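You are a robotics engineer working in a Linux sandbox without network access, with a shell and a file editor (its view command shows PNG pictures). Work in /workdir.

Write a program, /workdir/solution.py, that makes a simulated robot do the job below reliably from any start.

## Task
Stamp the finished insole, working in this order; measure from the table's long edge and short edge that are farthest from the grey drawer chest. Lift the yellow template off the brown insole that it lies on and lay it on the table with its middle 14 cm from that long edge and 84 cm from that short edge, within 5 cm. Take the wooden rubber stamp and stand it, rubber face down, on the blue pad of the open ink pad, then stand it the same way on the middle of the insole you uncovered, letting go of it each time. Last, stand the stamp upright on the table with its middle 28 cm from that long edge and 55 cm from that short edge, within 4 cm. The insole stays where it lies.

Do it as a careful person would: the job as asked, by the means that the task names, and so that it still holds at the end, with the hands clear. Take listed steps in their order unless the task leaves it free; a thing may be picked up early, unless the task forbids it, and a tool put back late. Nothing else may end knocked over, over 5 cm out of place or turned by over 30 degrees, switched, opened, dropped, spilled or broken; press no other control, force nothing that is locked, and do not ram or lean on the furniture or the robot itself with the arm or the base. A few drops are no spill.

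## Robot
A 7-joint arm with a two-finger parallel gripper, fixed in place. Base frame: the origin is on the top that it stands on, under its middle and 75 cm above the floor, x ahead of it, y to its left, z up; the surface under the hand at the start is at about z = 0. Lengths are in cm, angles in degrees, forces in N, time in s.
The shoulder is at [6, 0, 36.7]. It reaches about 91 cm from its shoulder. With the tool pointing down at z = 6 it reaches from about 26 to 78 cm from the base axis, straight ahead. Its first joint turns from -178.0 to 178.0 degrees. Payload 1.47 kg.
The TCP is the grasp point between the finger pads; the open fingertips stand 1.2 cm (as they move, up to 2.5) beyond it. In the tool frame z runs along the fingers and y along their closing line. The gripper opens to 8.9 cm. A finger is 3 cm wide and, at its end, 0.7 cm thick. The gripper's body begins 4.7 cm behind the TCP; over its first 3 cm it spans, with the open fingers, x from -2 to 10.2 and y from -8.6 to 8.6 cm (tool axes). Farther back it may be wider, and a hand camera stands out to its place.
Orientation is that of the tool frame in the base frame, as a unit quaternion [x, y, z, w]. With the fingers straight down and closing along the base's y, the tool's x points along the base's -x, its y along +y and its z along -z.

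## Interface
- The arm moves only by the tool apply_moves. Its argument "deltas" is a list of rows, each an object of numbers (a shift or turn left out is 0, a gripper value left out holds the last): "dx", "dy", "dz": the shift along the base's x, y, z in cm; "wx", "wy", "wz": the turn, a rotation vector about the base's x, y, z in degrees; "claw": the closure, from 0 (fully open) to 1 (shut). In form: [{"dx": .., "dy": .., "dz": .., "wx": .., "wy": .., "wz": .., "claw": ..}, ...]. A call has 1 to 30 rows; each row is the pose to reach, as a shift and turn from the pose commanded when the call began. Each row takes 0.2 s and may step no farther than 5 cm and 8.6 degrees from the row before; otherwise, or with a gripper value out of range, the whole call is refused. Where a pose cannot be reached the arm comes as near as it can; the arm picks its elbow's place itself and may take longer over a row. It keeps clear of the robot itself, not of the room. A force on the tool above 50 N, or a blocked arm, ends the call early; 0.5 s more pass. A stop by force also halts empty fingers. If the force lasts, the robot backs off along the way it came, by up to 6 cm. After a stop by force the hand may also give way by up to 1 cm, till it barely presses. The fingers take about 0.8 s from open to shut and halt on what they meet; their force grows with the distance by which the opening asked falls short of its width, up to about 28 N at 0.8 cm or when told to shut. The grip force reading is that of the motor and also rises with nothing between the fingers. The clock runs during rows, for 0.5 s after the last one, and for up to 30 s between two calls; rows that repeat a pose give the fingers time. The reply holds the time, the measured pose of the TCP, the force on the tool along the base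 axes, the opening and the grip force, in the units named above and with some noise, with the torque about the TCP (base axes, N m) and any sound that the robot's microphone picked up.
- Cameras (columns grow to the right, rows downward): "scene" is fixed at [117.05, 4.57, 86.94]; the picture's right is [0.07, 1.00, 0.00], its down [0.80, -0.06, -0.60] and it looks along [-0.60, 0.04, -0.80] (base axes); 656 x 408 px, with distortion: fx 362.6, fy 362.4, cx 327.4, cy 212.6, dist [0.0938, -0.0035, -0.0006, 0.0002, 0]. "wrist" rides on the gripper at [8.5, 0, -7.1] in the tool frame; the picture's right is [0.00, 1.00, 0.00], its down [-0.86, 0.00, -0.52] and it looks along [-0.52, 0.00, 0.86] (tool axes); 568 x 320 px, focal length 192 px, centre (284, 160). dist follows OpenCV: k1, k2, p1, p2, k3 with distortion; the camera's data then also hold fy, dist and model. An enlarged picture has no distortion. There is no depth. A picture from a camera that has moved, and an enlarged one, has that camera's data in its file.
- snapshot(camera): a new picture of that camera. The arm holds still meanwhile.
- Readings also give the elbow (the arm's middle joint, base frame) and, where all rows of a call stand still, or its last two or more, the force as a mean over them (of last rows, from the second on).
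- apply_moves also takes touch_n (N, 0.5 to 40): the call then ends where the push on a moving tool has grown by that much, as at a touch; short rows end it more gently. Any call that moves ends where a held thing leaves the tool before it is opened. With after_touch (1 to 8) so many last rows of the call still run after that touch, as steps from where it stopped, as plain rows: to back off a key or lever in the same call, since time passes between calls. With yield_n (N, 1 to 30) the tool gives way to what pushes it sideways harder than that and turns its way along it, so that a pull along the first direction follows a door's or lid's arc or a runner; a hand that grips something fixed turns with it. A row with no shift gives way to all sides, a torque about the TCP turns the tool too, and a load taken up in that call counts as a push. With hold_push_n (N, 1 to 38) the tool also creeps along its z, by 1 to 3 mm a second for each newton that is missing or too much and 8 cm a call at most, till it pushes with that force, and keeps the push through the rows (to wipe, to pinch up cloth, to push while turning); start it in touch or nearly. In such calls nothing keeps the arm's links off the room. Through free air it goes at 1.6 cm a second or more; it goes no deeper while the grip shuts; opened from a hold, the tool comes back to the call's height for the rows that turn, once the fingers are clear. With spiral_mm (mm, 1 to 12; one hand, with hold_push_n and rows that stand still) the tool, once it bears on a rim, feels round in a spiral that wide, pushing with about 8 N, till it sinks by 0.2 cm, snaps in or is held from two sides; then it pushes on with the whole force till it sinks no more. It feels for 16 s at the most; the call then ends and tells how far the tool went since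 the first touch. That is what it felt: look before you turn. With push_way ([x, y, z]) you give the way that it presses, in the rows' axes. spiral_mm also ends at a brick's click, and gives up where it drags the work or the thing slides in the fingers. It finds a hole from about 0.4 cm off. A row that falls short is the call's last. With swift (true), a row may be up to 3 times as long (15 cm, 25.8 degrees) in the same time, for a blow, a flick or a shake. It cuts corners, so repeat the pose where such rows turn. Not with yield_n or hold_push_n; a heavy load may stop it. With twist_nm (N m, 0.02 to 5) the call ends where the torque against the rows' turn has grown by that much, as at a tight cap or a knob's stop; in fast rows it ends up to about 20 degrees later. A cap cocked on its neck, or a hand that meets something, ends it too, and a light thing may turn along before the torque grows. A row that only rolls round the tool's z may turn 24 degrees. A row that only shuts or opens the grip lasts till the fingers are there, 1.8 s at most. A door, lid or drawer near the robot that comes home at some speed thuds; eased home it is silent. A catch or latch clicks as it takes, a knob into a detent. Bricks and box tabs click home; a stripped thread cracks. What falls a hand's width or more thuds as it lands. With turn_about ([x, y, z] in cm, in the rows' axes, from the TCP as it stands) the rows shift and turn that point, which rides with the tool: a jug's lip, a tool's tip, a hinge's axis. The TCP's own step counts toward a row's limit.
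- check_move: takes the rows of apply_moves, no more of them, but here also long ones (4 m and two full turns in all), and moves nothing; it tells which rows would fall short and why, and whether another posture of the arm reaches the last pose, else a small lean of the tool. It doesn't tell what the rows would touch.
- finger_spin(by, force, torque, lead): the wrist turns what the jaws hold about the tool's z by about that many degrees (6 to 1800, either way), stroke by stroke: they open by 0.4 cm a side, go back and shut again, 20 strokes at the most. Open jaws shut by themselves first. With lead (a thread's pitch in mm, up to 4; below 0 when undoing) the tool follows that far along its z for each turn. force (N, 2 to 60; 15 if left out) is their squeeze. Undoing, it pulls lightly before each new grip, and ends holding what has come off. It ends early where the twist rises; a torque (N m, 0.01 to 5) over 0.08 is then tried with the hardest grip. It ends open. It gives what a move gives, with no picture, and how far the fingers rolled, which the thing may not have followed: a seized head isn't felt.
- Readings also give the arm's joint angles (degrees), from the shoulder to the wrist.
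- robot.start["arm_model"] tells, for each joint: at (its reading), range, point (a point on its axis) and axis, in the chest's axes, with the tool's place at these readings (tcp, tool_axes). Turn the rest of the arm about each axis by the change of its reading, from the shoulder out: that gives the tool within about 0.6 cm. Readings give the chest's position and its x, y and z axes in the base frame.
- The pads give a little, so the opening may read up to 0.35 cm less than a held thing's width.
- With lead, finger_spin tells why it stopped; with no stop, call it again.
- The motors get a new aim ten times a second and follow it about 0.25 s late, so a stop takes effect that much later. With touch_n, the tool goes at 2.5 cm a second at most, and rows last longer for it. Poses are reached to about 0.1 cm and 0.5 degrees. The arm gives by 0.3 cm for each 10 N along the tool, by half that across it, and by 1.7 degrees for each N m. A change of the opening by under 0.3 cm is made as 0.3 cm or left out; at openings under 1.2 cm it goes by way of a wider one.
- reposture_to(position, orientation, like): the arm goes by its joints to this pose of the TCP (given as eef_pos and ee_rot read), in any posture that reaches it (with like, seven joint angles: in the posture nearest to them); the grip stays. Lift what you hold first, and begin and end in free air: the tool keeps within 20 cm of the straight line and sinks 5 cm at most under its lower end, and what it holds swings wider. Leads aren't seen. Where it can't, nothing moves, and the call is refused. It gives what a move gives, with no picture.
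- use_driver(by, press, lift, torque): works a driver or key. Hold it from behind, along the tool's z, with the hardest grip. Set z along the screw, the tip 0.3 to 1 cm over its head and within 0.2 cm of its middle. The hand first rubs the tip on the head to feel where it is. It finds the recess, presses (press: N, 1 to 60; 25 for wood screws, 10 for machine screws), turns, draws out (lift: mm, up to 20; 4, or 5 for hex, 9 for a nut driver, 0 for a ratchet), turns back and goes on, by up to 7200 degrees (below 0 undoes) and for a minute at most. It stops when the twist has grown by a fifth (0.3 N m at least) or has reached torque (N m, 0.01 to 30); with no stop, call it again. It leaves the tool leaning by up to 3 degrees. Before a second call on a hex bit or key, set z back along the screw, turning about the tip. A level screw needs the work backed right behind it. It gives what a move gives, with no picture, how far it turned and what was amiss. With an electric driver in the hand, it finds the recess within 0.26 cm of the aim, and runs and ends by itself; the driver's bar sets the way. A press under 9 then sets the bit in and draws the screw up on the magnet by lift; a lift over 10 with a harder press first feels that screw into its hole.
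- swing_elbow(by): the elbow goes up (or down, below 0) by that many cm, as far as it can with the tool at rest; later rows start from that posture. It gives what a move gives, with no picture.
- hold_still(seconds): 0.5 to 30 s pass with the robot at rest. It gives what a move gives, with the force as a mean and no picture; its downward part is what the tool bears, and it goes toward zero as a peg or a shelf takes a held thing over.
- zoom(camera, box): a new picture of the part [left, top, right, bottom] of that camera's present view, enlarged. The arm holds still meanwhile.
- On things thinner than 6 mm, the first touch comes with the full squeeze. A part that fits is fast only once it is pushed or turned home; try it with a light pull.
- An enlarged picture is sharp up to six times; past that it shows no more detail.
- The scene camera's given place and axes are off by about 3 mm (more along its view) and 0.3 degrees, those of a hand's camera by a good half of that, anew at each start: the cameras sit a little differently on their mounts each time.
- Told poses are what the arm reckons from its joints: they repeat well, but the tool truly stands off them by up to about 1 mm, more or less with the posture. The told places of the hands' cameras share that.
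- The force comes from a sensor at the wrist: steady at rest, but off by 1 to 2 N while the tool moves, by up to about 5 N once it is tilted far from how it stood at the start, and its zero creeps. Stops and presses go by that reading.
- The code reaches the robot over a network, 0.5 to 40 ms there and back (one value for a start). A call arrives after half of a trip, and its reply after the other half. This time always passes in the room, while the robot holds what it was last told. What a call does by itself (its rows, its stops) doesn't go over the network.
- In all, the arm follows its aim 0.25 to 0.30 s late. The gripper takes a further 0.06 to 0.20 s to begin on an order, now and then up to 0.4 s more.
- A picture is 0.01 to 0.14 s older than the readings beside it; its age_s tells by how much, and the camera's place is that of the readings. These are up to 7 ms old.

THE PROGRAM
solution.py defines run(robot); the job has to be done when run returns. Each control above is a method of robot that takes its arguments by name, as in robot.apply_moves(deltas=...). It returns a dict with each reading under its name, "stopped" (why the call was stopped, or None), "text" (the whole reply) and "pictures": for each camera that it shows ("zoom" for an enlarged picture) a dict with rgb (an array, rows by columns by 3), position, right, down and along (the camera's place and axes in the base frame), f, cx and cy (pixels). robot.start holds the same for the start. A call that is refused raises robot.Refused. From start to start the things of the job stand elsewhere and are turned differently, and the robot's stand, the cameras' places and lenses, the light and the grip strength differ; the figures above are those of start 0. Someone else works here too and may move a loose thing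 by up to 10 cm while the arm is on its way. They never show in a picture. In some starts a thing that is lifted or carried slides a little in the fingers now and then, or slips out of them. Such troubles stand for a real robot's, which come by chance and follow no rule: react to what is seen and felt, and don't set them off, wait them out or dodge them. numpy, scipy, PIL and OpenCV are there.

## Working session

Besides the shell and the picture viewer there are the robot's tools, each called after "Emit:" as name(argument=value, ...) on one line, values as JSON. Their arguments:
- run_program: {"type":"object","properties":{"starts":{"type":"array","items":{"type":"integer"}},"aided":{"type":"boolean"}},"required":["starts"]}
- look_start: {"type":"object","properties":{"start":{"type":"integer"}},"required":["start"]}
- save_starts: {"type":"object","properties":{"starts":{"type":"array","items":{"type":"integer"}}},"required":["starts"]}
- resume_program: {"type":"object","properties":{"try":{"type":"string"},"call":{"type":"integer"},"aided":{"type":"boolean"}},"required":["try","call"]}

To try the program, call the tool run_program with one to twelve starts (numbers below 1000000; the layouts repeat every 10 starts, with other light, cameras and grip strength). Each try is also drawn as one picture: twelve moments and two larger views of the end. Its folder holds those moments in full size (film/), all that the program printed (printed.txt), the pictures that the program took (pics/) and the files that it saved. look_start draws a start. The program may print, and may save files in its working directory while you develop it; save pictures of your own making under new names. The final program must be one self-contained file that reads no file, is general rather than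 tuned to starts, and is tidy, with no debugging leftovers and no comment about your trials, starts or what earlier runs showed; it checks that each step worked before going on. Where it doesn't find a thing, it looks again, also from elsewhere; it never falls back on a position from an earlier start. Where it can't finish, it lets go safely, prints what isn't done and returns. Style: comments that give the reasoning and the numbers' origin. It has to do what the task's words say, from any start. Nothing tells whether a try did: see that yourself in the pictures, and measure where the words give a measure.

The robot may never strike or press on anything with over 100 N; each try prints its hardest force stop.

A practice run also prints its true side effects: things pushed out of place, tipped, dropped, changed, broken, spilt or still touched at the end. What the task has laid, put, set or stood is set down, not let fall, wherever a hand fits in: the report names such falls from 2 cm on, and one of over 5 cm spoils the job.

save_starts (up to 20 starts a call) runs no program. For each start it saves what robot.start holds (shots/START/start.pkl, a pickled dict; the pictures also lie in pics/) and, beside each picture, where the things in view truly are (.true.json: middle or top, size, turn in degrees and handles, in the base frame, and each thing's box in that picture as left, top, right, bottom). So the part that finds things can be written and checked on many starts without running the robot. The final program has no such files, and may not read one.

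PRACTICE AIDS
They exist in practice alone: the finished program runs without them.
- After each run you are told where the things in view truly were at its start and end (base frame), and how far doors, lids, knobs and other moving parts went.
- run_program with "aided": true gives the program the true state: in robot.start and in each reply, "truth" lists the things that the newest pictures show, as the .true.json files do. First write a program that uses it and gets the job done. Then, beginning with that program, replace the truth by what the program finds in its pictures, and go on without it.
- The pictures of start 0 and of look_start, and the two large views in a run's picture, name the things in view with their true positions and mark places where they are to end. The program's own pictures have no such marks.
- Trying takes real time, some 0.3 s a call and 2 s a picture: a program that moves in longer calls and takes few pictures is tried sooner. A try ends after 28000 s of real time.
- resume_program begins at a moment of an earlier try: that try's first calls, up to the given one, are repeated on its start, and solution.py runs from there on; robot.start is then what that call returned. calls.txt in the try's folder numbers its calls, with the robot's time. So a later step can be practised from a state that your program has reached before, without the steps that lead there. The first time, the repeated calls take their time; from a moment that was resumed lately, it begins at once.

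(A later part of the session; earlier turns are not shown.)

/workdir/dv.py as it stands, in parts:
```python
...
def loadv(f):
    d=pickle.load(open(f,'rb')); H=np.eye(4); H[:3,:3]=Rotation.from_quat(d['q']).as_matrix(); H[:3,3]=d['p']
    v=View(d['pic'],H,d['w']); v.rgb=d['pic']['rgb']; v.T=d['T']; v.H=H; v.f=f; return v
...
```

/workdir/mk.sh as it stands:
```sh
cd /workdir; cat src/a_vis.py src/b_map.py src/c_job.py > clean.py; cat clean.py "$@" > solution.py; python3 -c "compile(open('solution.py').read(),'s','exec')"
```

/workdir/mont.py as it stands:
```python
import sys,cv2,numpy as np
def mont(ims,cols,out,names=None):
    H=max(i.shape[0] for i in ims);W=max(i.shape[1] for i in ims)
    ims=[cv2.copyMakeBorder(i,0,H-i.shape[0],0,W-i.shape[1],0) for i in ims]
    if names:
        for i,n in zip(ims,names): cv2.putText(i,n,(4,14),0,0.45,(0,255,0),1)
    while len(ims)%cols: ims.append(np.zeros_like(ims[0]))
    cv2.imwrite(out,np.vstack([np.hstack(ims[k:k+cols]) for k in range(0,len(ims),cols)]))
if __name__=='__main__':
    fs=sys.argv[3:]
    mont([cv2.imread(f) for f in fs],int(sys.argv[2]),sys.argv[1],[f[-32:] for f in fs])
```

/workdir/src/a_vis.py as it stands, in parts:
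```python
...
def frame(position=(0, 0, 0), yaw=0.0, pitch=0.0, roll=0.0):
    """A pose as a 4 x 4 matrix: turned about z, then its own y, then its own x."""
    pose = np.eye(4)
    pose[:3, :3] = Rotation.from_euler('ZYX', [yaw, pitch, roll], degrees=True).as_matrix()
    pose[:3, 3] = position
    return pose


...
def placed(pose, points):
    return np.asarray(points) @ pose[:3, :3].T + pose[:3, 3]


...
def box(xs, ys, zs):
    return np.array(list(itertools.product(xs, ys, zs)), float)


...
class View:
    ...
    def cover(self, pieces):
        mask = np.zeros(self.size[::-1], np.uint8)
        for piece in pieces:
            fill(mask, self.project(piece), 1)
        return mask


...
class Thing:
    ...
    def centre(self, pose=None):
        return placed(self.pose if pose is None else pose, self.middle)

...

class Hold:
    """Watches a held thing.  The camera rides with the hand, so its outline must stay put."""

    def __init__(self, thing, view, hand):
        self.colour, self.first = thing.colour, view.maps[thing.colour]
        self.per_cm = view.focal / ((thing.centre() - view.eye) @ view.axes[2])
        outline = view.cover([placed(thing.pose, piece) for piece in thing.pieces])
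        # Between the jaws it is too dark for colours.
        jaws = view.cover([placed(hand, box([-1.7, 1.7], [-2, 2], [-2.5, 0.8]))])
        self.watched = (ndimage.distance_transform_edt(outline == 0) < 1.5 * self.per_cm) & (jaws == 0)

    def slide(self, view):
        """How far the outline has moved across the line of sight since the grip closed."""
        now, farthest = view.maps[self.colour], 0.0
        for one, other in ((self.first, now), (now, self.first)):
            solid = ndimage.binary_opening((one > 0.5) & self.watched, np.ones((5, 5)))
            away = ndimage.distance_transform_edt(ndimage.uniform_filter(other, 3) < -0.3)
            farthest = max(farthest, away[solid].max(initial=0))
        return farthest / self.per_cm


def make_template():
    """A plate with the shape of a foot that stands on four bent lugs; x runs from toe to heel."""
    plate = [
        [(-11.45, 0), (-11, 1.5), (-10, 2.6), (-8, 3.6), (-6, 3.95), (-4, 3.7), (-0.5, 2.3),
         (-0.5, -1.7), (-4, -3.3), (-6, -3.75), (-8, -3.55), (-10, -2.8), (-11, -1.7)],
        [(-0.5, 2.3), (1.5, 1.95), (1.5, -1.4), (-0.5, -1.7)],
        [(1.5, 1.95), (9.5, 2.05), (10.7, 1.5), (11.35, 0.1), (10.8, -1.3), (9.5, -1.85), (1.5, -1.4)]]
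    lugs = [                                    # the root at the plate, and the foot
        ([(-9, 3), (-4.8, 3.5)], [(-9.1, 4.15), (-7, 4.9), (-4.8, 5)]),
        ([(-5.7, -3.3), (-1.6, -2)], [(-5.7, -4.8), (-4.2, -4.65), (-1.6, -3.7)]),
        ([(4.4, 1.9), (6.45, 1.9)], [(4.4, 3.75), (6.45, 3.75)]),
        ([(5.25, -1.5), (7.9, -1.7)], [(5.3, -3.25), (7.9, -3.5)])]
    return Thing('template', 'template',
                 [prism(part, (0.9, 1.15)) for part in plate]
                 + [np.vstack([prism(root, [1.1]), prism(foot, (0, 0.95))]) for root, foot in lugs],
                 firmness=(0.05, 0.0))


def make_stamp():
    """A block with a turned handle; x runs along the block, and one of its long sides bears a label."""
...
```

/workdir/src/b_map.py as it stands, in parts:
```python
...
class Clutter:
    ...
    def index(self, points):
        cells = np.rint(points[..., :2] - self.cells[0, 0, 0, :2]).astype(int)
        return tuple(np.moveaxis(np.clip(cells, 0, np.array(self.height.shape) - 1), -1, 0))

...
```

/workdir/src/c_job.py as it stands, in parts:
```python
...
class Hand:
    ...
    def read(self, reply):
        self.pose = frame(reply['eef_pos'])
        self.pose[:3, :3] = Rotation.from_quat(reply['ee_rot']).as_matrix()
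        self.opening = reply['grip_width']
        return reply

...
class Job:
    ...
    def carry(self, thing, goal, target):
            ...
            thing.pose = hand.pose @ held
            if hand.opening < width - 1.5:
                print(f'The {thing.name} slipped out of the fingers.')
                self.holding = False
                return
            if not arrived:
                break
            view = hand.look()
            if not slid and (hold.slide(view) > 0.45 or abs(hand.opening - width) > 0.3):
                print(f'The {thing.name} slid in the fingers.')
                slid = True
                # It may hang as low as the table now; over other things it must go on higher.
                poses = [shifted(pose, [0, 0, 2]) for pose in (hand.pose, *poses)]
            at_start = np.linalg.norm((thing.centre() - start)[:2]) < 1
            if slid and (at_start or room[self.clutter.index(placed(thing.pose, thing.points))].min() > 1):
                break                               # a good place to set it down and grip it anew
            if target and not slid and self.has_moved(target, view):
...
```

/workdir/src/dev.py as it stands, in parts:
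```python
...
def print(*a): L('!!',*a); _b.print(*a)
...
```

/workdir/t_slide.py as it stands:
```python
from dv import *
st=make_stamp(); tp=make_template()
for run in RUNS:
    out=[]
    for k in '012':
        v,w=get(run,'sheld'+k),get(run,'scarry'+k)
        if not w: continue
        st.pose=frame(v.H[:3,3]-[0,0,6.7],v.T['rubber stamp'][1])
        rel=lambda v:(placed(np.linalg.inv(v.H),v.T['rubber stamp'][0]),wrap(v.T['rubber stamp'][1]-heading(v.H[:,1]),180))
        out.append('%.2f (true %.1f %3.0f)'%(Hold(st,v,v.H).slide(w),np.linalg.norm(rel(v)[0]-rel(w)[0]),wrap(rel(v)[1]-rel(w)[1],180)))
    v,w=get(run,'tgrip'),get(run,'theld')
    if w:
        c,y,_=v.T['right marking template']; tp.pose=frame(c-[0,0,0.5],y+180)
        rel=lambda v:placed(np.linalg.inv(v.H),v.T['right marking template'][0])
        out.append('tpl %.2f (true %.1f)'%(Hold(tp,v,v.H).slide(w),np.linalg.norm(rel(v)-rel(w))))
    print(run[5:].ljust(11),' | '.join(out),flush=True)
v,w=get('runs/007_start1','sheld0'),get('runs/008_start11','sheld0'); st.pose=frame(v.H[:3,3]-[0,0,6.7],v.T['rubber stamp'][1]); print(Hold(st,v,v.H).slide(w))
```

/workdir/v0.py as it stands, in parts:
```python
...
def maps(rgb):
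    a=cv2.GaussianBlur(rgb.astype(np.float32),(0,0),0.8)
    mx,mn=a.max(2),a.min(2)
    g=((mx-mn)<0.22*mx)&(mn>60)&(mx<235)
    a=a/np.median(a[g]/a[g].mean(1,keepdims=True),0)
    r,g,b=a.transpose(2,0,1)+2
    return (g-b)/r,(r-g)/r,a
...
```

View /workdir/view/m1.png

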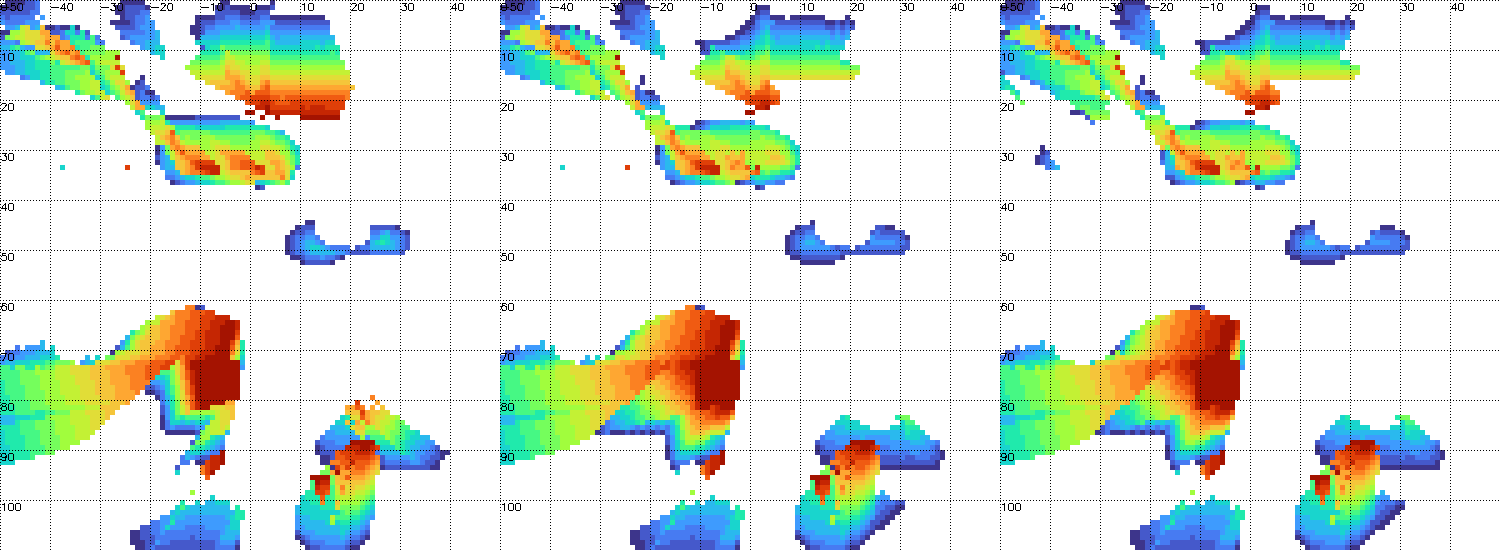

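View /workdir/view/a1.png

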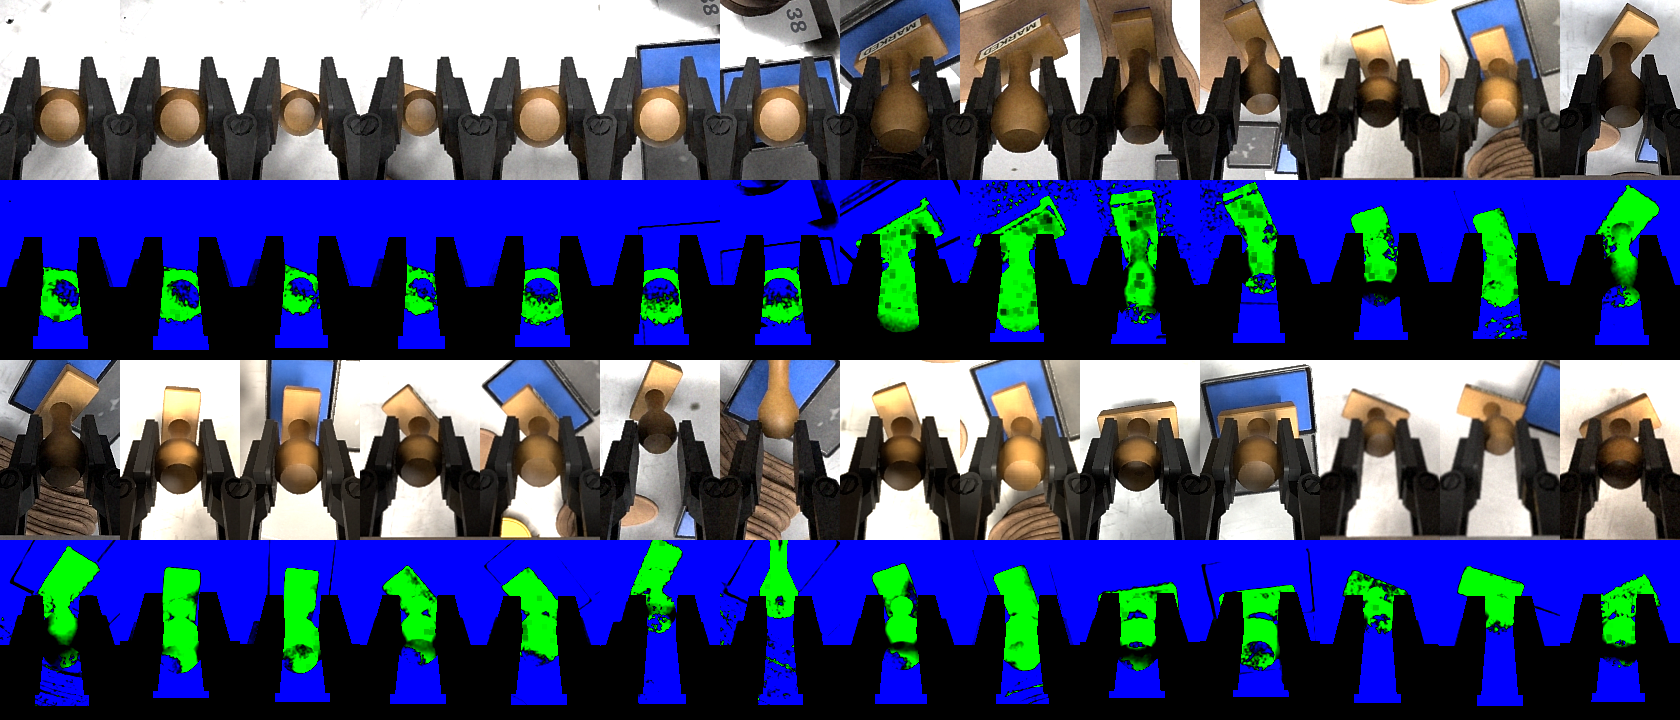

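```bash
cd /workdir && python3 - <<'E'
p='src/a_vis.py'; s=open(p).read()
a=s.index('class Hold:'); b=s.index('def make_template')
s=s[:a]+'''class Hold:
    """Watches a held thing.  The camera rides with the hand, so its outline must stay put."""

    def __init__(self, thing, view, hand):
        self.colour, self.first = thing.colour, view
        self.per_cm = view.focal / ((thing.centre() - view.eye) @ view.axes[2])
        outline = view.cover([placed(thing.pose, piece) for piece in thing.pieces])
        self.watched = ndimage.distance_transform_edt(outline == 0) < 1.5 * self.per_cm
        self.jaws = view.cover([placed(hand, box([-1.7, 1.7], [-2, 2], [-2.5, 0.8]))]) > 0

    def slide(self, view):
        """How far the outline has moved across the line of sight since the grip closed."""
        farthest = 0.0
        for one, other in ((self.first, view), (view, self.first)):
            there = ndimage.binary_opening((one.maps[self.colour] > 0.5) & self.watched, np.ones((5, 5)))
            # Between the jaws shade spoils the thing's colour: only bare table shows that it is gone.
            gone = np.where(self.jaws, other.maps['table'], -other.maps[self.colour])
            depth = ndimage.distance_transform_edt(ndimage.uniform_filter(gone, 3) > 0.3)
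            farthest = max(farthest, depth[there].max(initial=0))
        return farthest / self.per_cm


'''+s[b:]
open(p,'w').write(s)
E
python3 t_slide.py; cat > t_s3.py <<'E'
from dv import *
st=make_stamp()
R='runs/010_start20'
for a,b in((19,23),(27,33),(39,47),(53,59),(63,65)):
    v=loadv(f'{R}/d{a:03d}_pic.pkl'); c,y,_=v.T['rubber stamp']; st.pose=frame(c-[0,0,3.9],y)
    h=Hold(st,v,v.H); print(a,['%.2f'%h.slide(loadv(f'{R}/d{k:03d}_pic.pkl')) for k in range(a+1,b+1)])
E
python3 t_s3.py
```

```text
006_start3  0.15 (true 0.1   0) | 0.27 (true 0.1   1) | 0.07 (true 0.1   0) | tpl 1.69 (true 0.8)
007_start0  0.07 (true 0.0  -0) | 0.30 (true 0.0   4) | 0.19 (true 0.0   0) | tpl 1.75 (true 3.8)
007_start1  0.10 (true 0.1  -0) | 0.20 (true 0.1   1) | 0.30 (true 0.2   0) | tpl 0.14 (true 0.2)
007_start2  0.07 (true 0.1   0) | 0.20 (true 0.2   0) | 0.10 (true 0.1   0) | tpl 0.19 (true 0.3)
007_start4  0.14 (true 0.1  -0) | 0.21 (true 0.1  -0) | 0.07 (true 0.1  -1) | tpl 0.29 (true 0.4)
007_start5  
007_start6  0.07 (true 0.1   0) | 0.54 (true 0.1  -9) | 0.10 (true 0.1   1) | tpl 0.25 (true 0.3)
008_start10 0.07 (true 0.1  -0) | 0.13 (true 0.1   0) | 0.15 (true 0.1  -0) | tpl 1.20 (true 2.7)
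008_start11 1.05 (true 3.5  21) | 0.00 (true 0.1   1) | 3.45 (true 16.5  -0) | tpl 0.18 (true 0.2)
008_start12 0.10 (true 0.1  -1) | 0.24 (true 0.0  -0) | 0.07 (true 0.0   1) | tpl 0.26 (true 0.1)
008_start13 0.14 (true 0.0   0) | 0.20 (true 0.1   1) | 0.07 (true 0.1   0) | tpl 0.28 (true 0.5)
008_start14 0.15 (true 0.1   0) | 0.15 (true 0.1   0) | 0.10 (true 0.1  -0) | tpl 0.17 (true 0.3)
008_start15 0.10 (true 0.1  -0) | 0.20 (true 0.0  -0) | 0.20 (true 0.1  -0) | tpl 1.22 (true 3.3)
008_start5  0.14 (true 0.1   1) | 0.14 (true 0.1  -0) | 0.19 (true 0.1   1) | tpl 1.39 (true 0.9)
008_start7  0.46 (true 0.4  -3) | 0.19 (true 0.1   0) | 0.36 (true 0.2   1) | tpl 1.11 (true 1.6)
008_start8  0.15 (true 0.1   0) | 0.19 (true 0.1  -0) | 0.15 (true 0.1   0) | tpl 0.30 (true 0.1)
008_start9  0.07 (true 0.1   0) | 0.24 (true 0.1  -0) | 0.07 (true 0.1   1) | tpl 0.13 (true 0.3)
1.4823074679643216
19 ['0.00', '0.00', '0.42', '0.38']
27 ['0.00', '0.00', '0.00', '0.00', '0.00', '0.00']
39 ['0.09', '0.09', '0.09', '0.14', '0.22', '0.22', '0.22', '0.22']
53 ['0.07', '0.07', '0.72', '0.73', '0.72', '0.70']
63 ['0.07', '0.07']
```

```bash
cd /workdir && python3 - <<'E'
p='src/c_job.py'; s=open(p).read()
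s=s.replace("hold.slide(view) > 0.45 or abs(hand.opening - width) > 0.3","hold.slide(view) > 0.4 or abs(hand.opening - width) > 0.1")
open(p,'w').write(s)
E
sh mk.sh src/dev.py; cat > sm.sh <<'E'
# condensed log: sm.sh run
grep -v -e '^  #' -e '^      \*' -e '^SEARCH' $1/log.txt | awk '/^SLIDE/{s=s" "$2;next}{if(s){print "  slide"s;s=""}print}' | cut -c1-150
E
```

```text
(no output)
```

Emit:
run_program(starts=[21,22,23,24,25,26,27,28,29], aided=true)

```text
start 21: the program ran to its end; ended at 182 s after 141 calls; force stops 0; side effects: none; picture: runs/011_start21/film.png
truly, at the start (base frame, cm): right marking template middle [42.6, 23.8, 1.0], turned -72.0 degrees; table front strip top [20.0, 21.5, 0.0], turned 180.0 degrees; rubber stamp middle [69.7, 9.1, 3.9], turned -24.0 degrees; ink pad top [49.0, -0.4, 1.4], turned 180.0 degrees; right insole middle [48.1, 19.0, 0.6], turned -90.0 degrees; table marking spot top [73.0, 10.0, 0.0], turned 180.0 degrees; marked left insole middle [29.4, -4.5, 7.4], turned 86.0 degrees; marked left insole middle [29.7, -3.9, 6.8], turned 87.0 degrees; marked left insole middle [30.4, -3.2, 5.5], turned 91.0 degrees; ink pad middle [49.0, -4.0, 0.8], turned 180.0 degrees; marked left insole middle [29.9, -4.5, 6.2], turned 87.0 degrees; marked left insole middle [30.7, -4.6, 4.9], turned 90.0 degrees; marked left insole middle [30.9, -4.1, 4.3], turned 91.0 degrees; marked left insole middle [31.3, -5.0, 3.7], turned 93.0 degrees; marked left insole middle [32.4, -3.4, 1.8], turned 92.0 degrees; marked left insole middle [31.9, -5.5, 3.1], turned 93.0 degrees
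truly, at the end (base frame, cm): right marking template middle [31.0, 21.9, 0.5], turned -60.0 degrees; table front strip top [20.0, 21.5, 0.0], turned 180.0 degrees; rubber stamp middle [59.6, 6.7, 3.9], turned 98.0 degrees; ink pad top [49.1, -0.4, 1.4], turned 180.0 degrees; right insole middle [48.1, 19.0, 0.6], turned -90.0 degrees; table marking spot top [73.0, 10.0, 0.0], turned 180.0 degrees; marked left insole middle [29.4, -4.5, 7.4], turned 86.0 degrees; marked left insole middle [29.7, -3.9, 6.8], turned 87.0 degrees; marked left insole middle [30.4, -3.2, 5.5], turned 91.0 degrees; marked left insole middle [29.9, -4.5, 6.2], turned 87.0 degrees; marked left insole middle [30.7, -4.6, 4.9], turned 90.0 degrees; marked left insole middle [30.9, -4.1, 4.3], turned 91.0 degrees; marked left insole middle [31.3, -5.0, 3.7], turned 93.0 degrees; marked left insole middle [32.4, -3.4, 1.8], turned 92.0 degrees; marked left insole middle [31.9, -5.5, 3.1], turned 93.0 degrees; marked left insole middle [31.7, -4.9, 2.5], turned 91.0 degrees
The insole is stamped, and the template and the stamp are in their places.

start 22: the program ran to its end; ended at 205 s after 159 calls; force stops 0; side effects: none; picture: runs/011_start22/film.png
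truly, at the start (base frame, cm): right marking template middle [42.6, 23.8, 1.0], turned -72.0 degrees; table front strip top [20.0, 21.5, 0.0], turned 180.0 degrees; rubber stamp middle [73.6, 8.9, 3.9], turned 12.0 degrees; ink pad top [49.0, -0.4, 1.4], turned 180.0 degrees; right insole middle [48.1, 19.0, 0.6], turned -90.0 degrees; table marking spot top [73.0, 10.0, 0.0], turned 180.0 degrees; marked left insole middle [29.7, -3.9, 6.8], turned 87.0 degrees; marked left insole middle [30.4, -3.2, 5.5], turned 91.0 degrees; marked left insole middle [29.4, -4.5, 7.4], turned 86.0 degrees; marked left insole middle [29.9, -4.5, 6.2], turned 87.0 degrees; marked left insole middle [30.9, -4.1, 4.3], turned 91.0 degrees; marked left insole middle [30.7, -4.6, 4.9], turned 90.0 degrees; marked left insole middle [32.4, -3.4, 1.8], turned 92.0 degrees; marked left insole middle [31.3, -5.0, 3.7], turned 93.0 degrees; marked left insole middle [31.7, -4.9, 2.5], turned 91.0 degrees; marked left insole middle [31.9, -5.5, 3.1], turned 93.0 degrees
truly, at the end (base frame, cm): right marking template middle [30.7, 22.0, 0.5], turned -61.0 degrees; table front strip top [20.0, 21.5, 0.0], turned 180.0 degrees; rubber stamp middle [59.8, 6.9, 3.9], turned -80.0 degrees; ink pad top [49.1, -0.4, 1.4], turned -180.0 degrees; right insole middle [48.0, 19.0, 0.6], turned -89.0 degrees; table marking spot top [73.0, 10.0, 0.0], turned 180.0 degrees; marked left insole middle [29.4, -4.5, 7.4], turned 86.0 degrees; marked left insole middle [29.7, -3.9, 6.8], turned 87.0 degrees; marked left insole middle [30.4, -3.2, 5.5], turned 91.0 degrees; marked left insole middle [29.9, -4.5, 6.2], turned 87.0 degrees; marked left insole middle [30.7, -4.6, 4.9], turned 90.0 degrees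; marked left insole middle [30.9, -4.1, 4.3], turned 91.0 degrees; marked left insole middle [31.3, -5.0, 3.7], turned 93.0 degrees; marked left insole middle [32.4, -3.4, 1.8], turned 92.0 degrees; marked left insole middle [31.9, -5.5, 3.1], turned 93.0 degrees; marked left insole middle [31.7, -4.9, 2.5], turned 91.0 degrees
The stamp slid in the fingers.
The insole is stamped, and the template and the stamp are in their places.

start 23: the program ran to its end; ended at 218 s after 166 calls; force stops 0; side effects: none; picture: runs/011_start23/film.png
truly, at the start (base frame, cm): right marking template middle [42.6, 23.8, 1.0], turned -72.0 degrees; table front strip top [20.0, 21.5, 0.0], turned 180.0 degrees; rubber stamp middle [79.7, 19.1, 3.9], turned 31.0 degrees; ink pad top [49.0, -0.4, 1.4], turned 180.0 degrees; right insole middle [48.1, 19.0, 0.6], turned -90.0 degrees; table marking spot top [73.0, 10.0, 0.0], turned 180.0 degrees; marked left insole middle [30.4, -3.2, 5.5], turned 91.0 degrees; marked left insole middle [29.7, -3.9, 6.8], turned 87.0 degrees; marked left insole middle [29.4, -4.5, 7.4], turned 86.0 degrees; marked left insole middle [29.9, -4.5, 6.2], turned 87.0 degrees; marked left insole middle [30.9, -4.1, 4.3], turned 91.0 degrees; marked left insole middle [30.7, -4.6, 4.9], turned 90.0 degrees; marked left insole middle [32.4, -3.4, 1.8], turned 92.0 degrees; marked left insole middle [31.3, -5.0, 3.7], turned 93.0 degrees; marked left insole middle [31.7, -4.9, 2.5], turned 91.0 degrees; marked left insole middle [31.9, -5.5, 3.1], turned 93.0 degrees
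truly, at the end (base frame, cm): right marking template middle [31.0, 21.7, 0.5], turned -61.0 degrees; table front strip top [20.0, 21.5, 0.0], turned 180.0 degrees; rubber stamp middle [59.8, 6.6, 3.9], turned -81.0 degrees; ink pad top [49.1, -0.4, 1.4], turned 180.0 degrees; right insole middle [48.1, 19.0, 0.6], turned -90.0 degrees; table marking spot top [73.0, 10.0, 0.0], turned 180.0 degrees; marked left insole middle [29.4, -4.5, 7.4], turned 86.0 degrees; marked left insole middle [29.7, -3.9, 6.8], turned 87.0 degrees; marked left insole middle [30.4, -3.2, 5.5], turned 91.0 degrees; marked left insole middle [29.9, -4.5, 6.2], turned 87.0 degrees; marked left insole middle [30.7, -4.6, 4.9], turned 90.0 degrees; marked left insole middle [30.9, -4.1, 4.3], turned 91.0 degrees; marked left insole middle [31.3, -5.0, 3.7], turned 93.0 degrees; marked left insole middle [32.4, -3.4, 1.8], turned 92.0 degrees; marked left insole middle [31.9, -5.5, 3.1], turned 93.0 degrees; marked left insole middle [31.7, -4.9, 2.5], turned 91.0 degrees
The template slid in the fingers.
The insole is stamped, and the template and the stamp are in their places.

start 24: the program ran to its end; ended at 224 s after 154 calls; force stops 0; side effects: none; picture: runs/011_start24/film.png
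truly, at the start (base frame, cm): right marking template middle [42.6, 23.8, 1.0], turned -72.0 degrees; table front strip top [20.0, 21.5, 0.0], turned 180.0 degrees; rubber stamp middle [77.1, 7.7, 3.9], turned 1.0 degrees; ink pad top [45.8, -3.1, 1.4], turned -96.0 degrees; right insole middle [48.1, 19.0, 0.6], turned -90.0 degrees; table marking spot top [73.0, 10.0, 0.0], turned 180.0 degrees; pen middle [65.8, 27.6, 0.5], turned -153.0 degrees; ink pad middle [49.4, -3.4, 0.8], turned -96.0 degrees; marked left insole middle [30.4, -3.2, 5.5], turned 91.0 degrees; marked left insole middle [29.7, -3.9, 6.8], turned 87.0 degrees; marked left insole middle [29.4, -4.5, 7.4], turned 86.0 degrees; marked left insole middle [29.9, -4.5, 6.2], turned 87.0 degrees; marked left insole middle [30.9, -4.1, 4.3], turned 91.0 degrees; marked left insole middle [30.7, -4.6, 4.9], turned 90.0 degrees; marked left insole middle [32.4, -3.4, 1.8], turned 92.0 degrees; marked left insole middle [31.3, -5.0, 3.7], turned 93.0 degrees
truly, at the end (base frame, cm): right marking template middle [45.3, 25.4, 1.2], turned -48.0 degrees; table front strip top [20.0, 21.5, 0.0], turned 180.0 degrees; rubber stamp middle [77.1, 7.7, 3.9], turned 1.0 degrees; ink pad top [45.8, -3.1, 1.4], turned -96.0 degrees; right insole middle [47.8, 18.9, 0.6], turned -86.0 degrees; table marking spot top [73.0, 10.0, 0.0], turned 180.0 degrees; pen middle [65.8, 27.6, 0.5], turned -153.0 degrees
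The template slid in the fingers.
The template slid in the fingers.
The template slid in the fingers.
The template slid in the fingers.
The template slid in the fingers.
The template slid in the fingers.
The template slid in the fingers.
The template slipped out of the fingers.
Stopped: the template could not be put in its place.  Not done: lay the template aside; find the uncovered insole; stand the stamp on the ink pad; stand the stamp on the insole; stand the stamp on the table; see that the template still lies in its place

start 25: the program ran to its end; ended at 251 s after 156 calls; force stops 0; side effects: none; picture: runs/011_start25/film.png
truly, at the start (base frame, cm): right marking template middle [42.6, 23.8, 1.0], turned -72.0 degrees; table front strip top [20.0, 21.5, 0.0], turned 180.0 degrees; rubber stamp middle [74.2, 5.3, 3.9], turned -77.0 degrees; ink pad top [47.1, -0.5, 1.4], turned 173.0 degrees; right insole middle [48.1, 19.0, 0.6], turned -90.0 degrees; table marking spot top [73.0, 10.0, 0.0], turned 180.0 degrees; wedge insole middle [72.7, -16.6, 13.6], turned 156.0 degrees; wedge insole middle [73.3, -15.8, 12.9], turned 158.0 degrees; wedge insole middle [73.9, -15.3, 12.1], turned 160.0 degrees; wedge insole middle [74.4, -14.3, 11.4], turned 163.0 degrees; work sheet middle [58.0, -23.3, 0.0], its own corners [[65.6, -13.1, 0.0], [50.8, -12.8, 0.0], [50.4, -33.5, 0.0], [65.2, -33.8, 0.0]], 100% lying open; wedge insole middle [75.1, -13.6, 10.7], turned 162.0 degrees; pen refill middle [42.8, -25.3, 0.3], turned -20.0 degrees; wedge insole middle [75.0, -12.4, 9.9], turned 165.0 degrees; pen refill middle [42.2, -26.7, 0.3], turned -19.0 degrees; wedge insole middle [75.6, -21.2, 9.2], turned 170.0 degrees
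truly, at the end (base frame, cm): right marking template middle [44.5, 24.9, 1.2], turned -49.0 degrees; table front strip top [20.0, 21.5, 0.0], turned 180.0 degrees; rubber stamp middle [74.2, 5.3, 3.9], turned -77.0 degrees; ink pad top [47.1, -0.5, 1.4], turned 173.0 degrees; right insole middle [48.4, 19.3, 0.6], turned -90.0 degrees; pen middle [65.8, 27.6, 0.5], turned -153.0 degrees; ink pad middle [46.7, -4.1, 0.8], turned 173.0 degrees
The template slid in the fingers.
The template slid in the fingers.
The template slid in the fingers.
The template slid in the fingers.
The template slid in the fingers.
The template slipped out of the fingers.
The template slid in the fingers.
The template slid in the fingers.
Stopped: the template could not be put in its place.  Not done: lay the template aside; find the uncovered insole; stand the stamp on the ink pad; stand the stamp on the insole; stand the stamp on the table; see that the template still lies in its place

start 26: the program ran to its end; ended at 288 s after 220 calls; force stops 0; side effects: none; picture: runs/011_start26/film.png
truly, at the start (base frame, cm): right marking template middle [42.6, 23.8, 1.0], turned -72.0 degrees; table front strip top [20.0, 21.5, 0.0], turned 180.0 degrees; rubber stamp middle [78.2, 14.1, 3.9], turned 49.0 degrees; ink pad top [49.0, -0.4, 1.4], turned 180.0 degrees; right insole middle [48.1, 19.0, 0.6], turned -90.0 degrees; table marking spot top [73.0, 10.0, 0.0], turned 180.0 degrees; marked left insole middle [29.4, -4.5, 7.4], turned 86.0 degrees; marked left insole middle [29.7, -3.9, 6.8], turned 87.0 degrees; marked left insole middle [30.4, -3.2, 5.5], turned 91.0 degrees; marked left insole middle [29.9, -4.5, 6.2], turned 87.0 degrees; marked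 left insole middle [30.7, -4.6, 4.9], turned 90.0 degrees; marked left insole middle [30.9, -4.1, 4.3], turned 91.0 degrees; marked left insole middle [31.3, -5.0, 3.7], turned 93.0 degrees; marked left insole middle [31.9, -5.5, 3.1], turned 93.0 degrees; marked left insole middle [32.4, -3.4, 1.8], turned 92.0 degrees; marked left insole middle [31.7, -4.9, 2.5], turned 91.0 degrees
truly, at the end (base frame, cm): right marking template middle [31.1, 20.7, 0.5], turned -49.0 degrees; table front strip top [20.0, 21.5, 0.0], turned 180.0 degrees; rubber stamp middle [59.1, 7.3, 3.9], turned 118.0 degrees; ink pad top [49.2, -0.5, 1.4], turned 180.0 degrees; right insole middle [48.0, 19.1, 0.6], turned -90.0 degrees; table marking spot top [73.0, 10.0, 0.0], turned 180.0 degrees; marked left insole middle [29.7, -3.9, 6.8], turned 87.0 degrees; marked left insole middle [29.4, -4.5, 7.4], turned 86.0 degrees; marked left insole middle [30.4, -3.2, 5.5], turned 91.0 degrees; marked left insole middle [29.9, -4.5, 6.2], turned 87.0 degrees; marked left insole middle [30.9, -4.1, 4.3], turned 91.0 degrees; pen middle [17.0, -4.0, 0.5], turned -88.0 degrees; marked left insole middle [31.3, -5.0, 3.7], turned 93.0 degrees; marked left insole middle [32.4, -3.4, 1.8], turned 92.0 degrees; marked left insole middle [31.7, -4.9, 2.5], turned 91.0 degrees; marked left insole middle [32.5, -4.9, 1.1], turned 97.0 degrees
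The template slid in the fingers.
The template slipped out of the fingers.
The template slid in the fingers.
The template slid in the fingers.
The template slid in the fingers.
The stamp slid in the fingers.
The stamp slid in the fingers.
The insole is stamped, and the template and the stamp are in their places.

start 27: the program ran to its end; ended at 198 s after 160 calls; force stops 0; side effects: lamp is still touched; picture: runs/011_start27/film.png
truly, at the start (base frame, cm): right marking template middle [42.6, 23.8, 1.0], turned -72.0 degrees; table front strip top [20.0, 21.5, 0.0], turned 180.0 degrees; rubber stamp middle [76.6, 14.4, 3.9], turned 90.0 degrees; ink pad top [49.0, -0.4, 1.4], turned 180.0 degrees; right insole middle [48.1, 19.0, 0.6], turned -90.0 degrees; table marking spot top [73.0, 10.0, 0.0], turned 180.0 degrees; marked left insole middle [29.7, -3.9, 6.8], turned 87.0 degrees; marked left insole middle [29.4, -4.5, 7.4], turned 86.0 degrees; marked left insole middle [30.4, -3.2, 5.5], turned 91.0 degrees; marked left insole middle [29.9, -4.5, 6.2], turned 87.0 degrees; marked left insole middle [30.7, -4.6, 4.9], turned 90.0 degrees; marked left insole middle [31.3, -5.0, 3.7], turned 93.0 degrees; marked left insole middle [32.4, -3.4, 1.8], turned 92.0 degrees; marked left insole middle [31.9, -5.5, 3.1], turned 93.0 degrees; marked left insole middle [32.5, -4.9, 1.1], turned 97.0 degrees; marked left insole middle [33.1, -5.0, 0.6], turned 94.0 degrees
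truly, at the end (base frame, cm): right marking template middle [30.1, 21.4, 0.5], turned -60.0 degrees; table front strip top [20.0, 21.5, 0.0], turned 180.0 degrees; rubber stamp middle [59.2, 6.6, 3.9], turned -101.0 degrees; ink pad top [49.0, -0.4, 1.4], turned 180.0 degrees; right insole middle [48.1, 19.0, 0.6], turned -90.0 degrees; table marking spot top [73.0, 10.0, 0.0], turned 180.0 degrees; marked left insole middle [29.4, -4.5, 7.4], turned 86.0 degrees; marked left insole middle [29.7, -3.9, 6.8], turned 87.0 degrees; marked left insole middle [30.4, -3.2, 5.5], turned 91.0 degrees; marked left insole middle [29.9, -4.5, 6.2], turned 87.0 degrees; marked left insole middle [30.7, -4.6, 4.9], turned 90.0 degrees; marked left insole middle [31.3, -5.0, 3.7], turned 93.0 degrees; marked left insole middle [32.4, -3.4, 1.8], turned 92.0 degrees; marked left insole middle [31.9, -5.5, 3.1], turned 93.0 degrees; pen middle [17.0, -4.0, 0.5], turned -88.0 degrees; marked left insole middle [32.5, -4.9, 1.1], turned 97.0 degrees
The stamp slid in the fingers.
The insole is stamped, and the template and the stamp are in their places.

start 28: the program ran to its end; ended at 245 s after 188 calls; force stops 0; side effects: lamp is still touched; picture: runs/011_start28/film.png
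truly, at the start (base frame, cm): right marking template middle [42.5, 23.8, 1.0], turned -72.0 degrees; table front strip top [20.0, 21.5, 0.0], turned -180.0 degrees; rubber stamp middle [77.1, 21.3, 3.9], turned 53.0 degrees; ink pad top [47.8, -7.3, 1.4], turned 9.0 degrees; right insole middle [48.1, 19.0, 0.6], turned -90.0 degrees; table marking spot top [73.0, 10.0, 0.0], turned -180.0 degrees; marked left insole middle [29.7, -3.9, 6.8], turned 87.0 degrees; marked left insole middle [29.4, -4.5, 7.4], turned 86.0 degrees; marked left insole middle [30.4, -3.2, 5.5], turned 91.0 degrees; marked left insole middle [29.9, -4.5, 6.2], turned 87.0 degrees; marked left insole middle [30.7, -4.6, 4.9], turned 90.0 degrees; marked left insole middle [30.9, -4.1, 4.3], turned 91.0 degrees; marked left insole middle [31.3, -5.0, 3.7], turned 93.0 degrees; marked left insole middle [32.4, -3.4, 1.8], turned 92.0 degrees; marked left insole middle [31.9, -5.5, 3.1], turned 93.0 degrees; marked left insole middle [31.7, -4.9, 2.5], turned 91.0 degrees
truly, at the end (base frame, cm): right marking template middle [30.4, 21.8, 0.5], turned -59.0 degrees; table front strip top [20.0, 21.5, 0.0], turned -180.0 degrees; rubber stamp middle [59.1, 6.9, 3.9], turned 96.0 degrees; ink pad top [47.9, -7.3, 1.4], turned 9.0 degrees; right insole middle [48.2, 19.0, 0.6], turned -89.0 degrees; table marking spot top [73.0, 10.0, 0.0], turned -180.0 degrees; marked left insole middle [29.4, -4.5, 7.4], turned 86.0 degrees; marked left insole middle [29.7, -3.9, 6.8], turned 87.0 degrees; marked left insole middle [30.4, -3.2, 5.5], turned 91.0 degrees; marked left insole middle [32.4, -3.4, 1.8], turned 92.0 degrees; marked left insole middle [31.9, -5.5, 3.1], turned 93.0 degrees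; marked left insole middle [31.7, -4.9, 2.5], turned 91.0 degrees; marked left insole middle [32.5, -4.9, 1.1], turned 97.0 degrees; pen middle [17.0, -4.0, 0.5], turned -88.0 degrees; ink pad middle [47.3, -3.8, 0.8], turned 9.0 degrees; tally counter count key middle [19.0, -21.4, 5.2], slid to -0.0 (shut 0.0, open 0.4)
truly, parts that move: tally counter count key slides from 0 (shut) to 4 (open) mm: -0 at the start, -0 to -0 on the way, -0 at the end
The template slid in the fingers.
The template slipped out of the fingers.
The insole is stamped, and the template and the stamp are in their places.

start 29: the program ran to its end; ended at 253 s after 158 calls; force stops 0; side effects: none; picture: runs/011_start29/film.png
truly, at the start (base frame, cm): right marking template middle [42.5, 23.8, 1.0], turned -72.0 degrees; table front strip top [20.0, 21.5, 0.0], turned -180.0 degrees; rubber stamp middle [75.4, 17.0, 3.9], turned -51.0 degrees; ink pad top [49.0, -0.4, 1.4], turned -180.0 degrees; right insole middle [48.1, 19.0, 0.6], turned -90.0 degrees; table marking spot top [73.0, 10.0, 0.0], turned -180.0 degrees; wedge insole middle [72.8, -16.6, 13.6], turned 157.0 degrees; wedge insole middle [73.4, -15.8, 12.9], turned 158.0 degrees; pen refill middle [42.9, -25.2, 0.3], turned -20.0 degrees; work sheet middle [58.0, -23.3, 0.0], its own corners [[65.6, -13.1, 0.0], [50.8, -12.8, 0.0], [50.4, -33.5, 0.0], [65.2, -33.8, 0.0]], 100% lying open; pen refill middle [42.2, -26.7, 0.3], turned -19.0 degrees; wedge insole middle [74.0, -15.3, 12.1], turned 160.0 degrees; plastic sleeve middle [41.6, -27.2, 0.4]; pen refill middle [41.8, -28.3, 0.3], turned -21.0 degrees; wedge insole middle [74.5, -14.3, 11.4], turned 163.0 degrees; pen refill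 middle [41.2, -29.6, 0.3], turned -19.0 degrees
truly, at the end (base frame, cm): right marking template middle [43.9, 25.1, 1.2], turned -53.0 degrees; table front strip top [20.0, 21.5, 0.0], turned -180.0 degrees; ink pad top [49.0, -0.4, 1.4], turned -180.0 degrees; right insole middle [46.7, 18.5, 0.6], turned -87.0 degrees; table marking spot top [73.0, 10.0, 0.0], turned -180.0 degrees; pen middle [65.8, 27.6, 0.5], turned -153.0 degrees; ink pad middle [49.0, -4.0, 0.8], turned -180.0 degrees
The template slid in the fingers.
The template slid in the fingers.
The template slid in the fingers.
The template slid in the fingers.
The template slid in the fingers.
The template slid in the fingers.
The template slid in the fingers.
The template slid in the fingers.
Stopped: the template could not be put in its place.  Not done: lay the template aside; find the uncovered insole; stand the stamp on the ink pad; stand the stamp on the insole; stand the stamp on the table; see that the template still lies in its place
```

```bash
cd /workdir; for s in 24 29; do echo == $s; sed -n '/^SURVEY/,$p' runs/011_start$s/log.txt | sed 's/ j \[.*//' | grep -v -e ' pic ' -e check | cut -c1-130 | head -50; done
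```

```text
== 24
SURVEY (array([115.02,  33.87]), '[30.89 21.15  0.57] ypr[113.   0.   0.] tilt 0')
  #13 apply 32.2 [34.29, 13.95, 21.04] y288 l15 F [-0.1, 0.3, -0.1] w 8.88 0.1
  #15 apply 34.5 [55.24, 20.68, 20.98] y288 l15 F [0.3, 0.0, -0.2] w 8.88 0.0
UPDATE ('template', '[42.88 23.48  0.65] ypr[109.   0.  -0.] tilt 1', 0.93)
PLAN ('[40.8 29.   2.2] y109 l1', '[30.89 21.15  0.57] ypr[113.   0.   0.] tilt 0')
  #18 apply 35.5 [55.17, 20.67, 20.99] y288 l15 F [0.2, 0.2, -0.2] w 8.88 0.0
  #19 apply 40.0 [45.45, 26.4, 21.01] y166 l6 F [0.0, 0.2, 0.0] w 8.88 0.1
  #20 apply 43.2 [40.76, 29.1, 8.12] y109 l0 F [0.0, 0.5, -0.1] w 8.88 0.1
  #22 apply 46.5 [40.74, 28.97, 2.21] y109 l0 F [-0.2, -0.1, 0.1] w 8.88 0.1
  #23 apply 48.2 [40.91, 29.06, 2.47] y109 l1 F [0.2, 0.1, 5.3] w 7.0 21.4
      * template [43. 24.  1.] -69.0 7
      * t insole [47.9 18.9  0.5] -89.0 0
TAKE (True, '[42.99 23.48  0.69] ypr[109.   0.  -0.] tilt 1')
  #25 apply 49.9 [40.79, 28.93, 4.66] y109 l1 F [-0.2, 0.2, -0.4] w 6.76 21.6
      * template [42.9 23.9  2.9] -69.0 4
SLIDE 0.25
!! The template slid in the fingers.
  #27 apply 51.9 [40.79, 28.94, 3.19] y109 l0 F [-0.4, 0.1, -0.5] w 6.76 21.0
      * template [42.9 24.   1.5] -69.0 5
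  #28 apply 53.1 [40.78, 28.96, 3.19] y109 l0 F [-0.3, 0.1, 0.0] w 8.88 0.1
      * template [42.9 24.   1.1] -69.0 8
  #29 apply 54.4 [40.65, 28.96, 9.19] y109 l0 F [-0.2, 0.0, -0.2] w 8.88 0.1
  #30 apply 58.9 [36.98, 19.73, 21.03] y218 l9 F [-0.2, -0.2, 0.0] w 8.88 0.0
  #31 apply 61.8 [34.4, 13.82, 20.95] y289 l15 F [-0.1, 0.1, -0.3] w 8.88 0.0
  #33 apply 64.0 [55.38, 20.75, 20.98] y289 l15 F [0.0, 0.3, -0.4] w 8.88 0.1
UPDATE ('template', '[43.28 23.66  0.68] ypr[112.   1.  -0.] tilt 1', 0.93)
PLAN ('[41.  29.1  2.2] y112 l1', '[30.89 21.15  0.57] ypr[113.   0.   0.] tilt 0')
  #36 apply 65.1 [55.33, 20.74, 20.98] y289 l15 F [-0.1, 0.0, -0.3] w 8.88 0.0
  #37 apply 69.6 [45.56, 26.5, 21.02] y169 l5 F [0.3, -0.1, -0.1] w 8.88 0.1
  #38 apply 72.9 [40.88, 29.17, 8.15] y112 l1 F [0.0, 0.2, 0.0] w 8.88 0.1
  #40 apply 76.3 [40.99, 29.08, 2.23] y112 l1 F [0.2, 0.0, 0.0] w 8.88 0.0
  #41 apply 78.2 [41.09, 29.24, 2.53] y112 l1 F [0.9, -0.3, 5.2] w 6.96 21.6
      * template [43.3 24.3  1. ] -67.0 7
      * t insole [47.8 18.9  0.4] -89.0 0
TAKE (True, '[43.44 23.75  0.7 ] ypr[112.   1.  -0.] tilt 1')
  #43 apply 79.9 [40.93, 29.15, 4.68] y111 l1 F [-0.3, 0.1, -0.7] w 6.76 21.9
      * template [43.3 24.3  3. ] -66.0 5
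      * t insole [47.8 18.9  0.6] -89.0 0
SLIDE 0.21
!! The template slid in the fingers.
  #45 apply 82.1 [40.93, 29.17, 3.05] y111 l1 F [-0.1, -0.2, -0.4] w 6.76 21.7
      * template [43.3 24.3  1.4] -66.0 6
  #46 apply 83.3 [40.93, 29.18, 3.05] y111 l1 F [0.0, 0.0, 0.1] w 8.84 0.0
      * template [43.3 24.2  1.1] -65.0 8
  #47 apply 84.6 [40.88, 29.21, 9.01] y111 l1 F [0.5, 0.0, 0.0] w 8.84 0.0
  #48 apply 89.1 [37.52, 19.77, 21.06] y221 l10 F [0.4, 0.4, 0.1] w 8.84 0.1
  #49 apply 92.0 [35.38, 13.73, 20.94] y291 l15 F [0.3, 0.1, 0.0] w 8.84 0.0
  #51 apply 94.2 [55.77, 21.77, 20.97] y291 l15 F [-0.1, 0.1, -0.2] w 8.84 0.1
UPDATE ('template', '[43.67 23.94  0.67] ypr[116.   1.  -0.] tilt 1', 0.94)
PLAN ('[41.  29.2  2.2] y116 l1', '[30.89 21.15  0.57] ypr[113.   0.   0.] tilt 0')
== 29
SURVEY (array([114.27,  33.88]), '[30.17 20.14  0.57] ypr[128.   0.   0.] tilt 0')
  #13 apply 27.5 [34.34, 14.08, 21.0] y288 l15 F [0.1, -0.3, -0.4] w 8.89 0.1
  #15 apply 29.8 [55.13, 20.78, 21.0] y288 l15 F [0.1, -0.1, -0.3] w 8.89 0.0
UPDATE ('template', '[42.57 23.51  0.6 ] ypr[109.   0.  -0.] tilt 0', 0.92)
PLAN ('[40.5 29.   2.2] y109 l0', '[30.17 20.14  0.57] ypr[128.   0.   0.] tilt 0')
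  #18 apply 30.8 [55.14, 20.79, 21.0] y288 l15 F [0.0, 0.0, -0.4] w 8.89 0.0
  #19 apply 35.3 [45.27, 26.37, 20.98] y166 l5 F [-0.2, 0.1, 0.1] w 8.89 0.1
  #20 apply 38.5 [40.48, 29.12, 8.14] y109 l0 F [0.1, -0.2, -0.1] w 8.89 0.1
  #22 apply 41.9 [40.58, 29.02, 2.18] y109 l0 F [0.2, 0.0, -0.3] w 8.89 0.0
  #23 apply 43.5 [40.73, 29.14, 2.52] y109 l1 F [1.5, 0.7, 4.4] w 6.95 27.4
      * template [42.8 24.   1. ] -69.0 7
      * t insole [47.9 19.   0.5] -89.0 0
TAKE (True, '[42.8  23.62  0.59] ypr[109.   0.  -0.] tilt 0')
  #25 apply 45.2 [40.55, 29.02, 4.66] y109 l0 F [0.0, 0.1, -0.4] w 6.73 27.7
      * template [42.8 23.9  2.9] -69.0 5
SLIDE 0.19
!! The template slid in the fingers.
  #27 apply 47.4 [40.58, 29.02, 3.14] y109 l0 F [0.2, 0.2, -0.2] w 6.73 27.3
      * template [42.8 23.9  1.4] -69.0 5
  #28 apply 48.5 [40.57, 29.02, 3.14] y109 l0 F [0.5, 0.4, -0.1] w 8.89 0.2
      * template [42.8 23.9  1.1] -69.0 8
  #29 apply 49.8 [40.49, 28.93, 9.17] y109 l0 F [0.3, 0.0, 0.0] w 8.89 0.0
  #30 apply 54.3 [36.73, 19.88, 21.0] y218 l9 F [0.0, 0.4, -0.3] w 8.89 0.1
  #31 apply 57.2 [34.33, 13.95, 20.97] y289 l15 F [0.1, -0.2, -0.6] w 8.89 0.0
  #33 apply 59.5 [55.07, 20.97, 21.06] y289 l15 F [0.0, 0.1, -0.4] w 8.89 0.0
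UPDATE ('template', '[42.81 23.64  0.59] ypr[112.   0.  -0.] tilt 0', 0.92)
PLAN ('[40.5 29.1  2.1] y112 l0', '[30.17 20.14  0.57] ypr[128.   0.   0.] tilt 0')
  #36 apply 60.6 [55.06, 20.96, 21.06] y289 l15 F [0.0, 0.0, -0.7] w 8.89 0.0
  #37 apply 65.2 [45.24, 26.36, 20.96] y169 l5 F [0.0, 0.2, -0.1] w 8.89 0.1
  #38 apply 68.4 [40.33, 29.09, 8.11] y112 l0 F [0.2, 0.2, -0.3] w 8.89 0.0
  #40 apply 71.9 [40.53, 29.12, 2.25] y112 l0 F [0.4, 0.3, 0.0] w 8.89 0.1
  #41 apply 73.8 [40.67, 29.24, 2.52] y112 l0 F [0.5, 0.7, 4.3] w 6.95 28.0
      * template [43.1 24.1  1. ] -66.0 7
      * t insole [47.7 18.9  0.4] -88.0 1
TAKE (True, '[43.04 23.73  0.6 ] ypr[112.   0.  -0.] tilt 0')
  #43 apply 75.5 [40.54, 29.1, 4.69] y112 l0 F [0.0, 0.1, -0.6] w 6.73 27.0
      * template [43.1 24.1  2.9] -66.0 5
      * t insole [47.7 18.8  0.6] -88.0 0
SLIDE 0.19
!! The template slid in the fingers.
  #45 apply 77.6 [40.56, 29.11, 3.16] y112 l0 F [0.2, 0.1, -0.6] w 6.73 27.0
      * template [43.1 24.1  1.5] -66.0 6
  #46 apply 78.8 [40.56, 29.12, 3.15] y112 l0 F [0.1, 0.0, -0.1] w 8.89 0.1
      * template [43.1 24.1  1.1] -66.0 8
  #47 apply 79.9 [40.48, 29.04, 9.2] y112 l0 F [0.4, -0.1, 0.2] w 8.89 0.0
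  #48 apply 84.4 [37.23, 19.69, 21.0] y221 l9 F [-0.3, 0.6, -0.9] w 8.89 0.0
  #49 apply 87.3 [35.11, 13.58, 20.99] y292 l15 F [0.4, 0.1, -0.7] w 8.89 0.1
  #51 apply 89.6 [55.59, 21.75, 21.01] y292 l15 F [0.0, 0.0, -0.6] w 8.89 0.1
UPDATE ('template', '[43.11 23.86  0.62] ypr[115.   0.  -0.] tilt 0', 0.92)
PLAN ('[40.5 29.2  2.2] y115 l0', '[30.17 20.14  0.57] ypr[128.   0.   0.] tilt 0')
```

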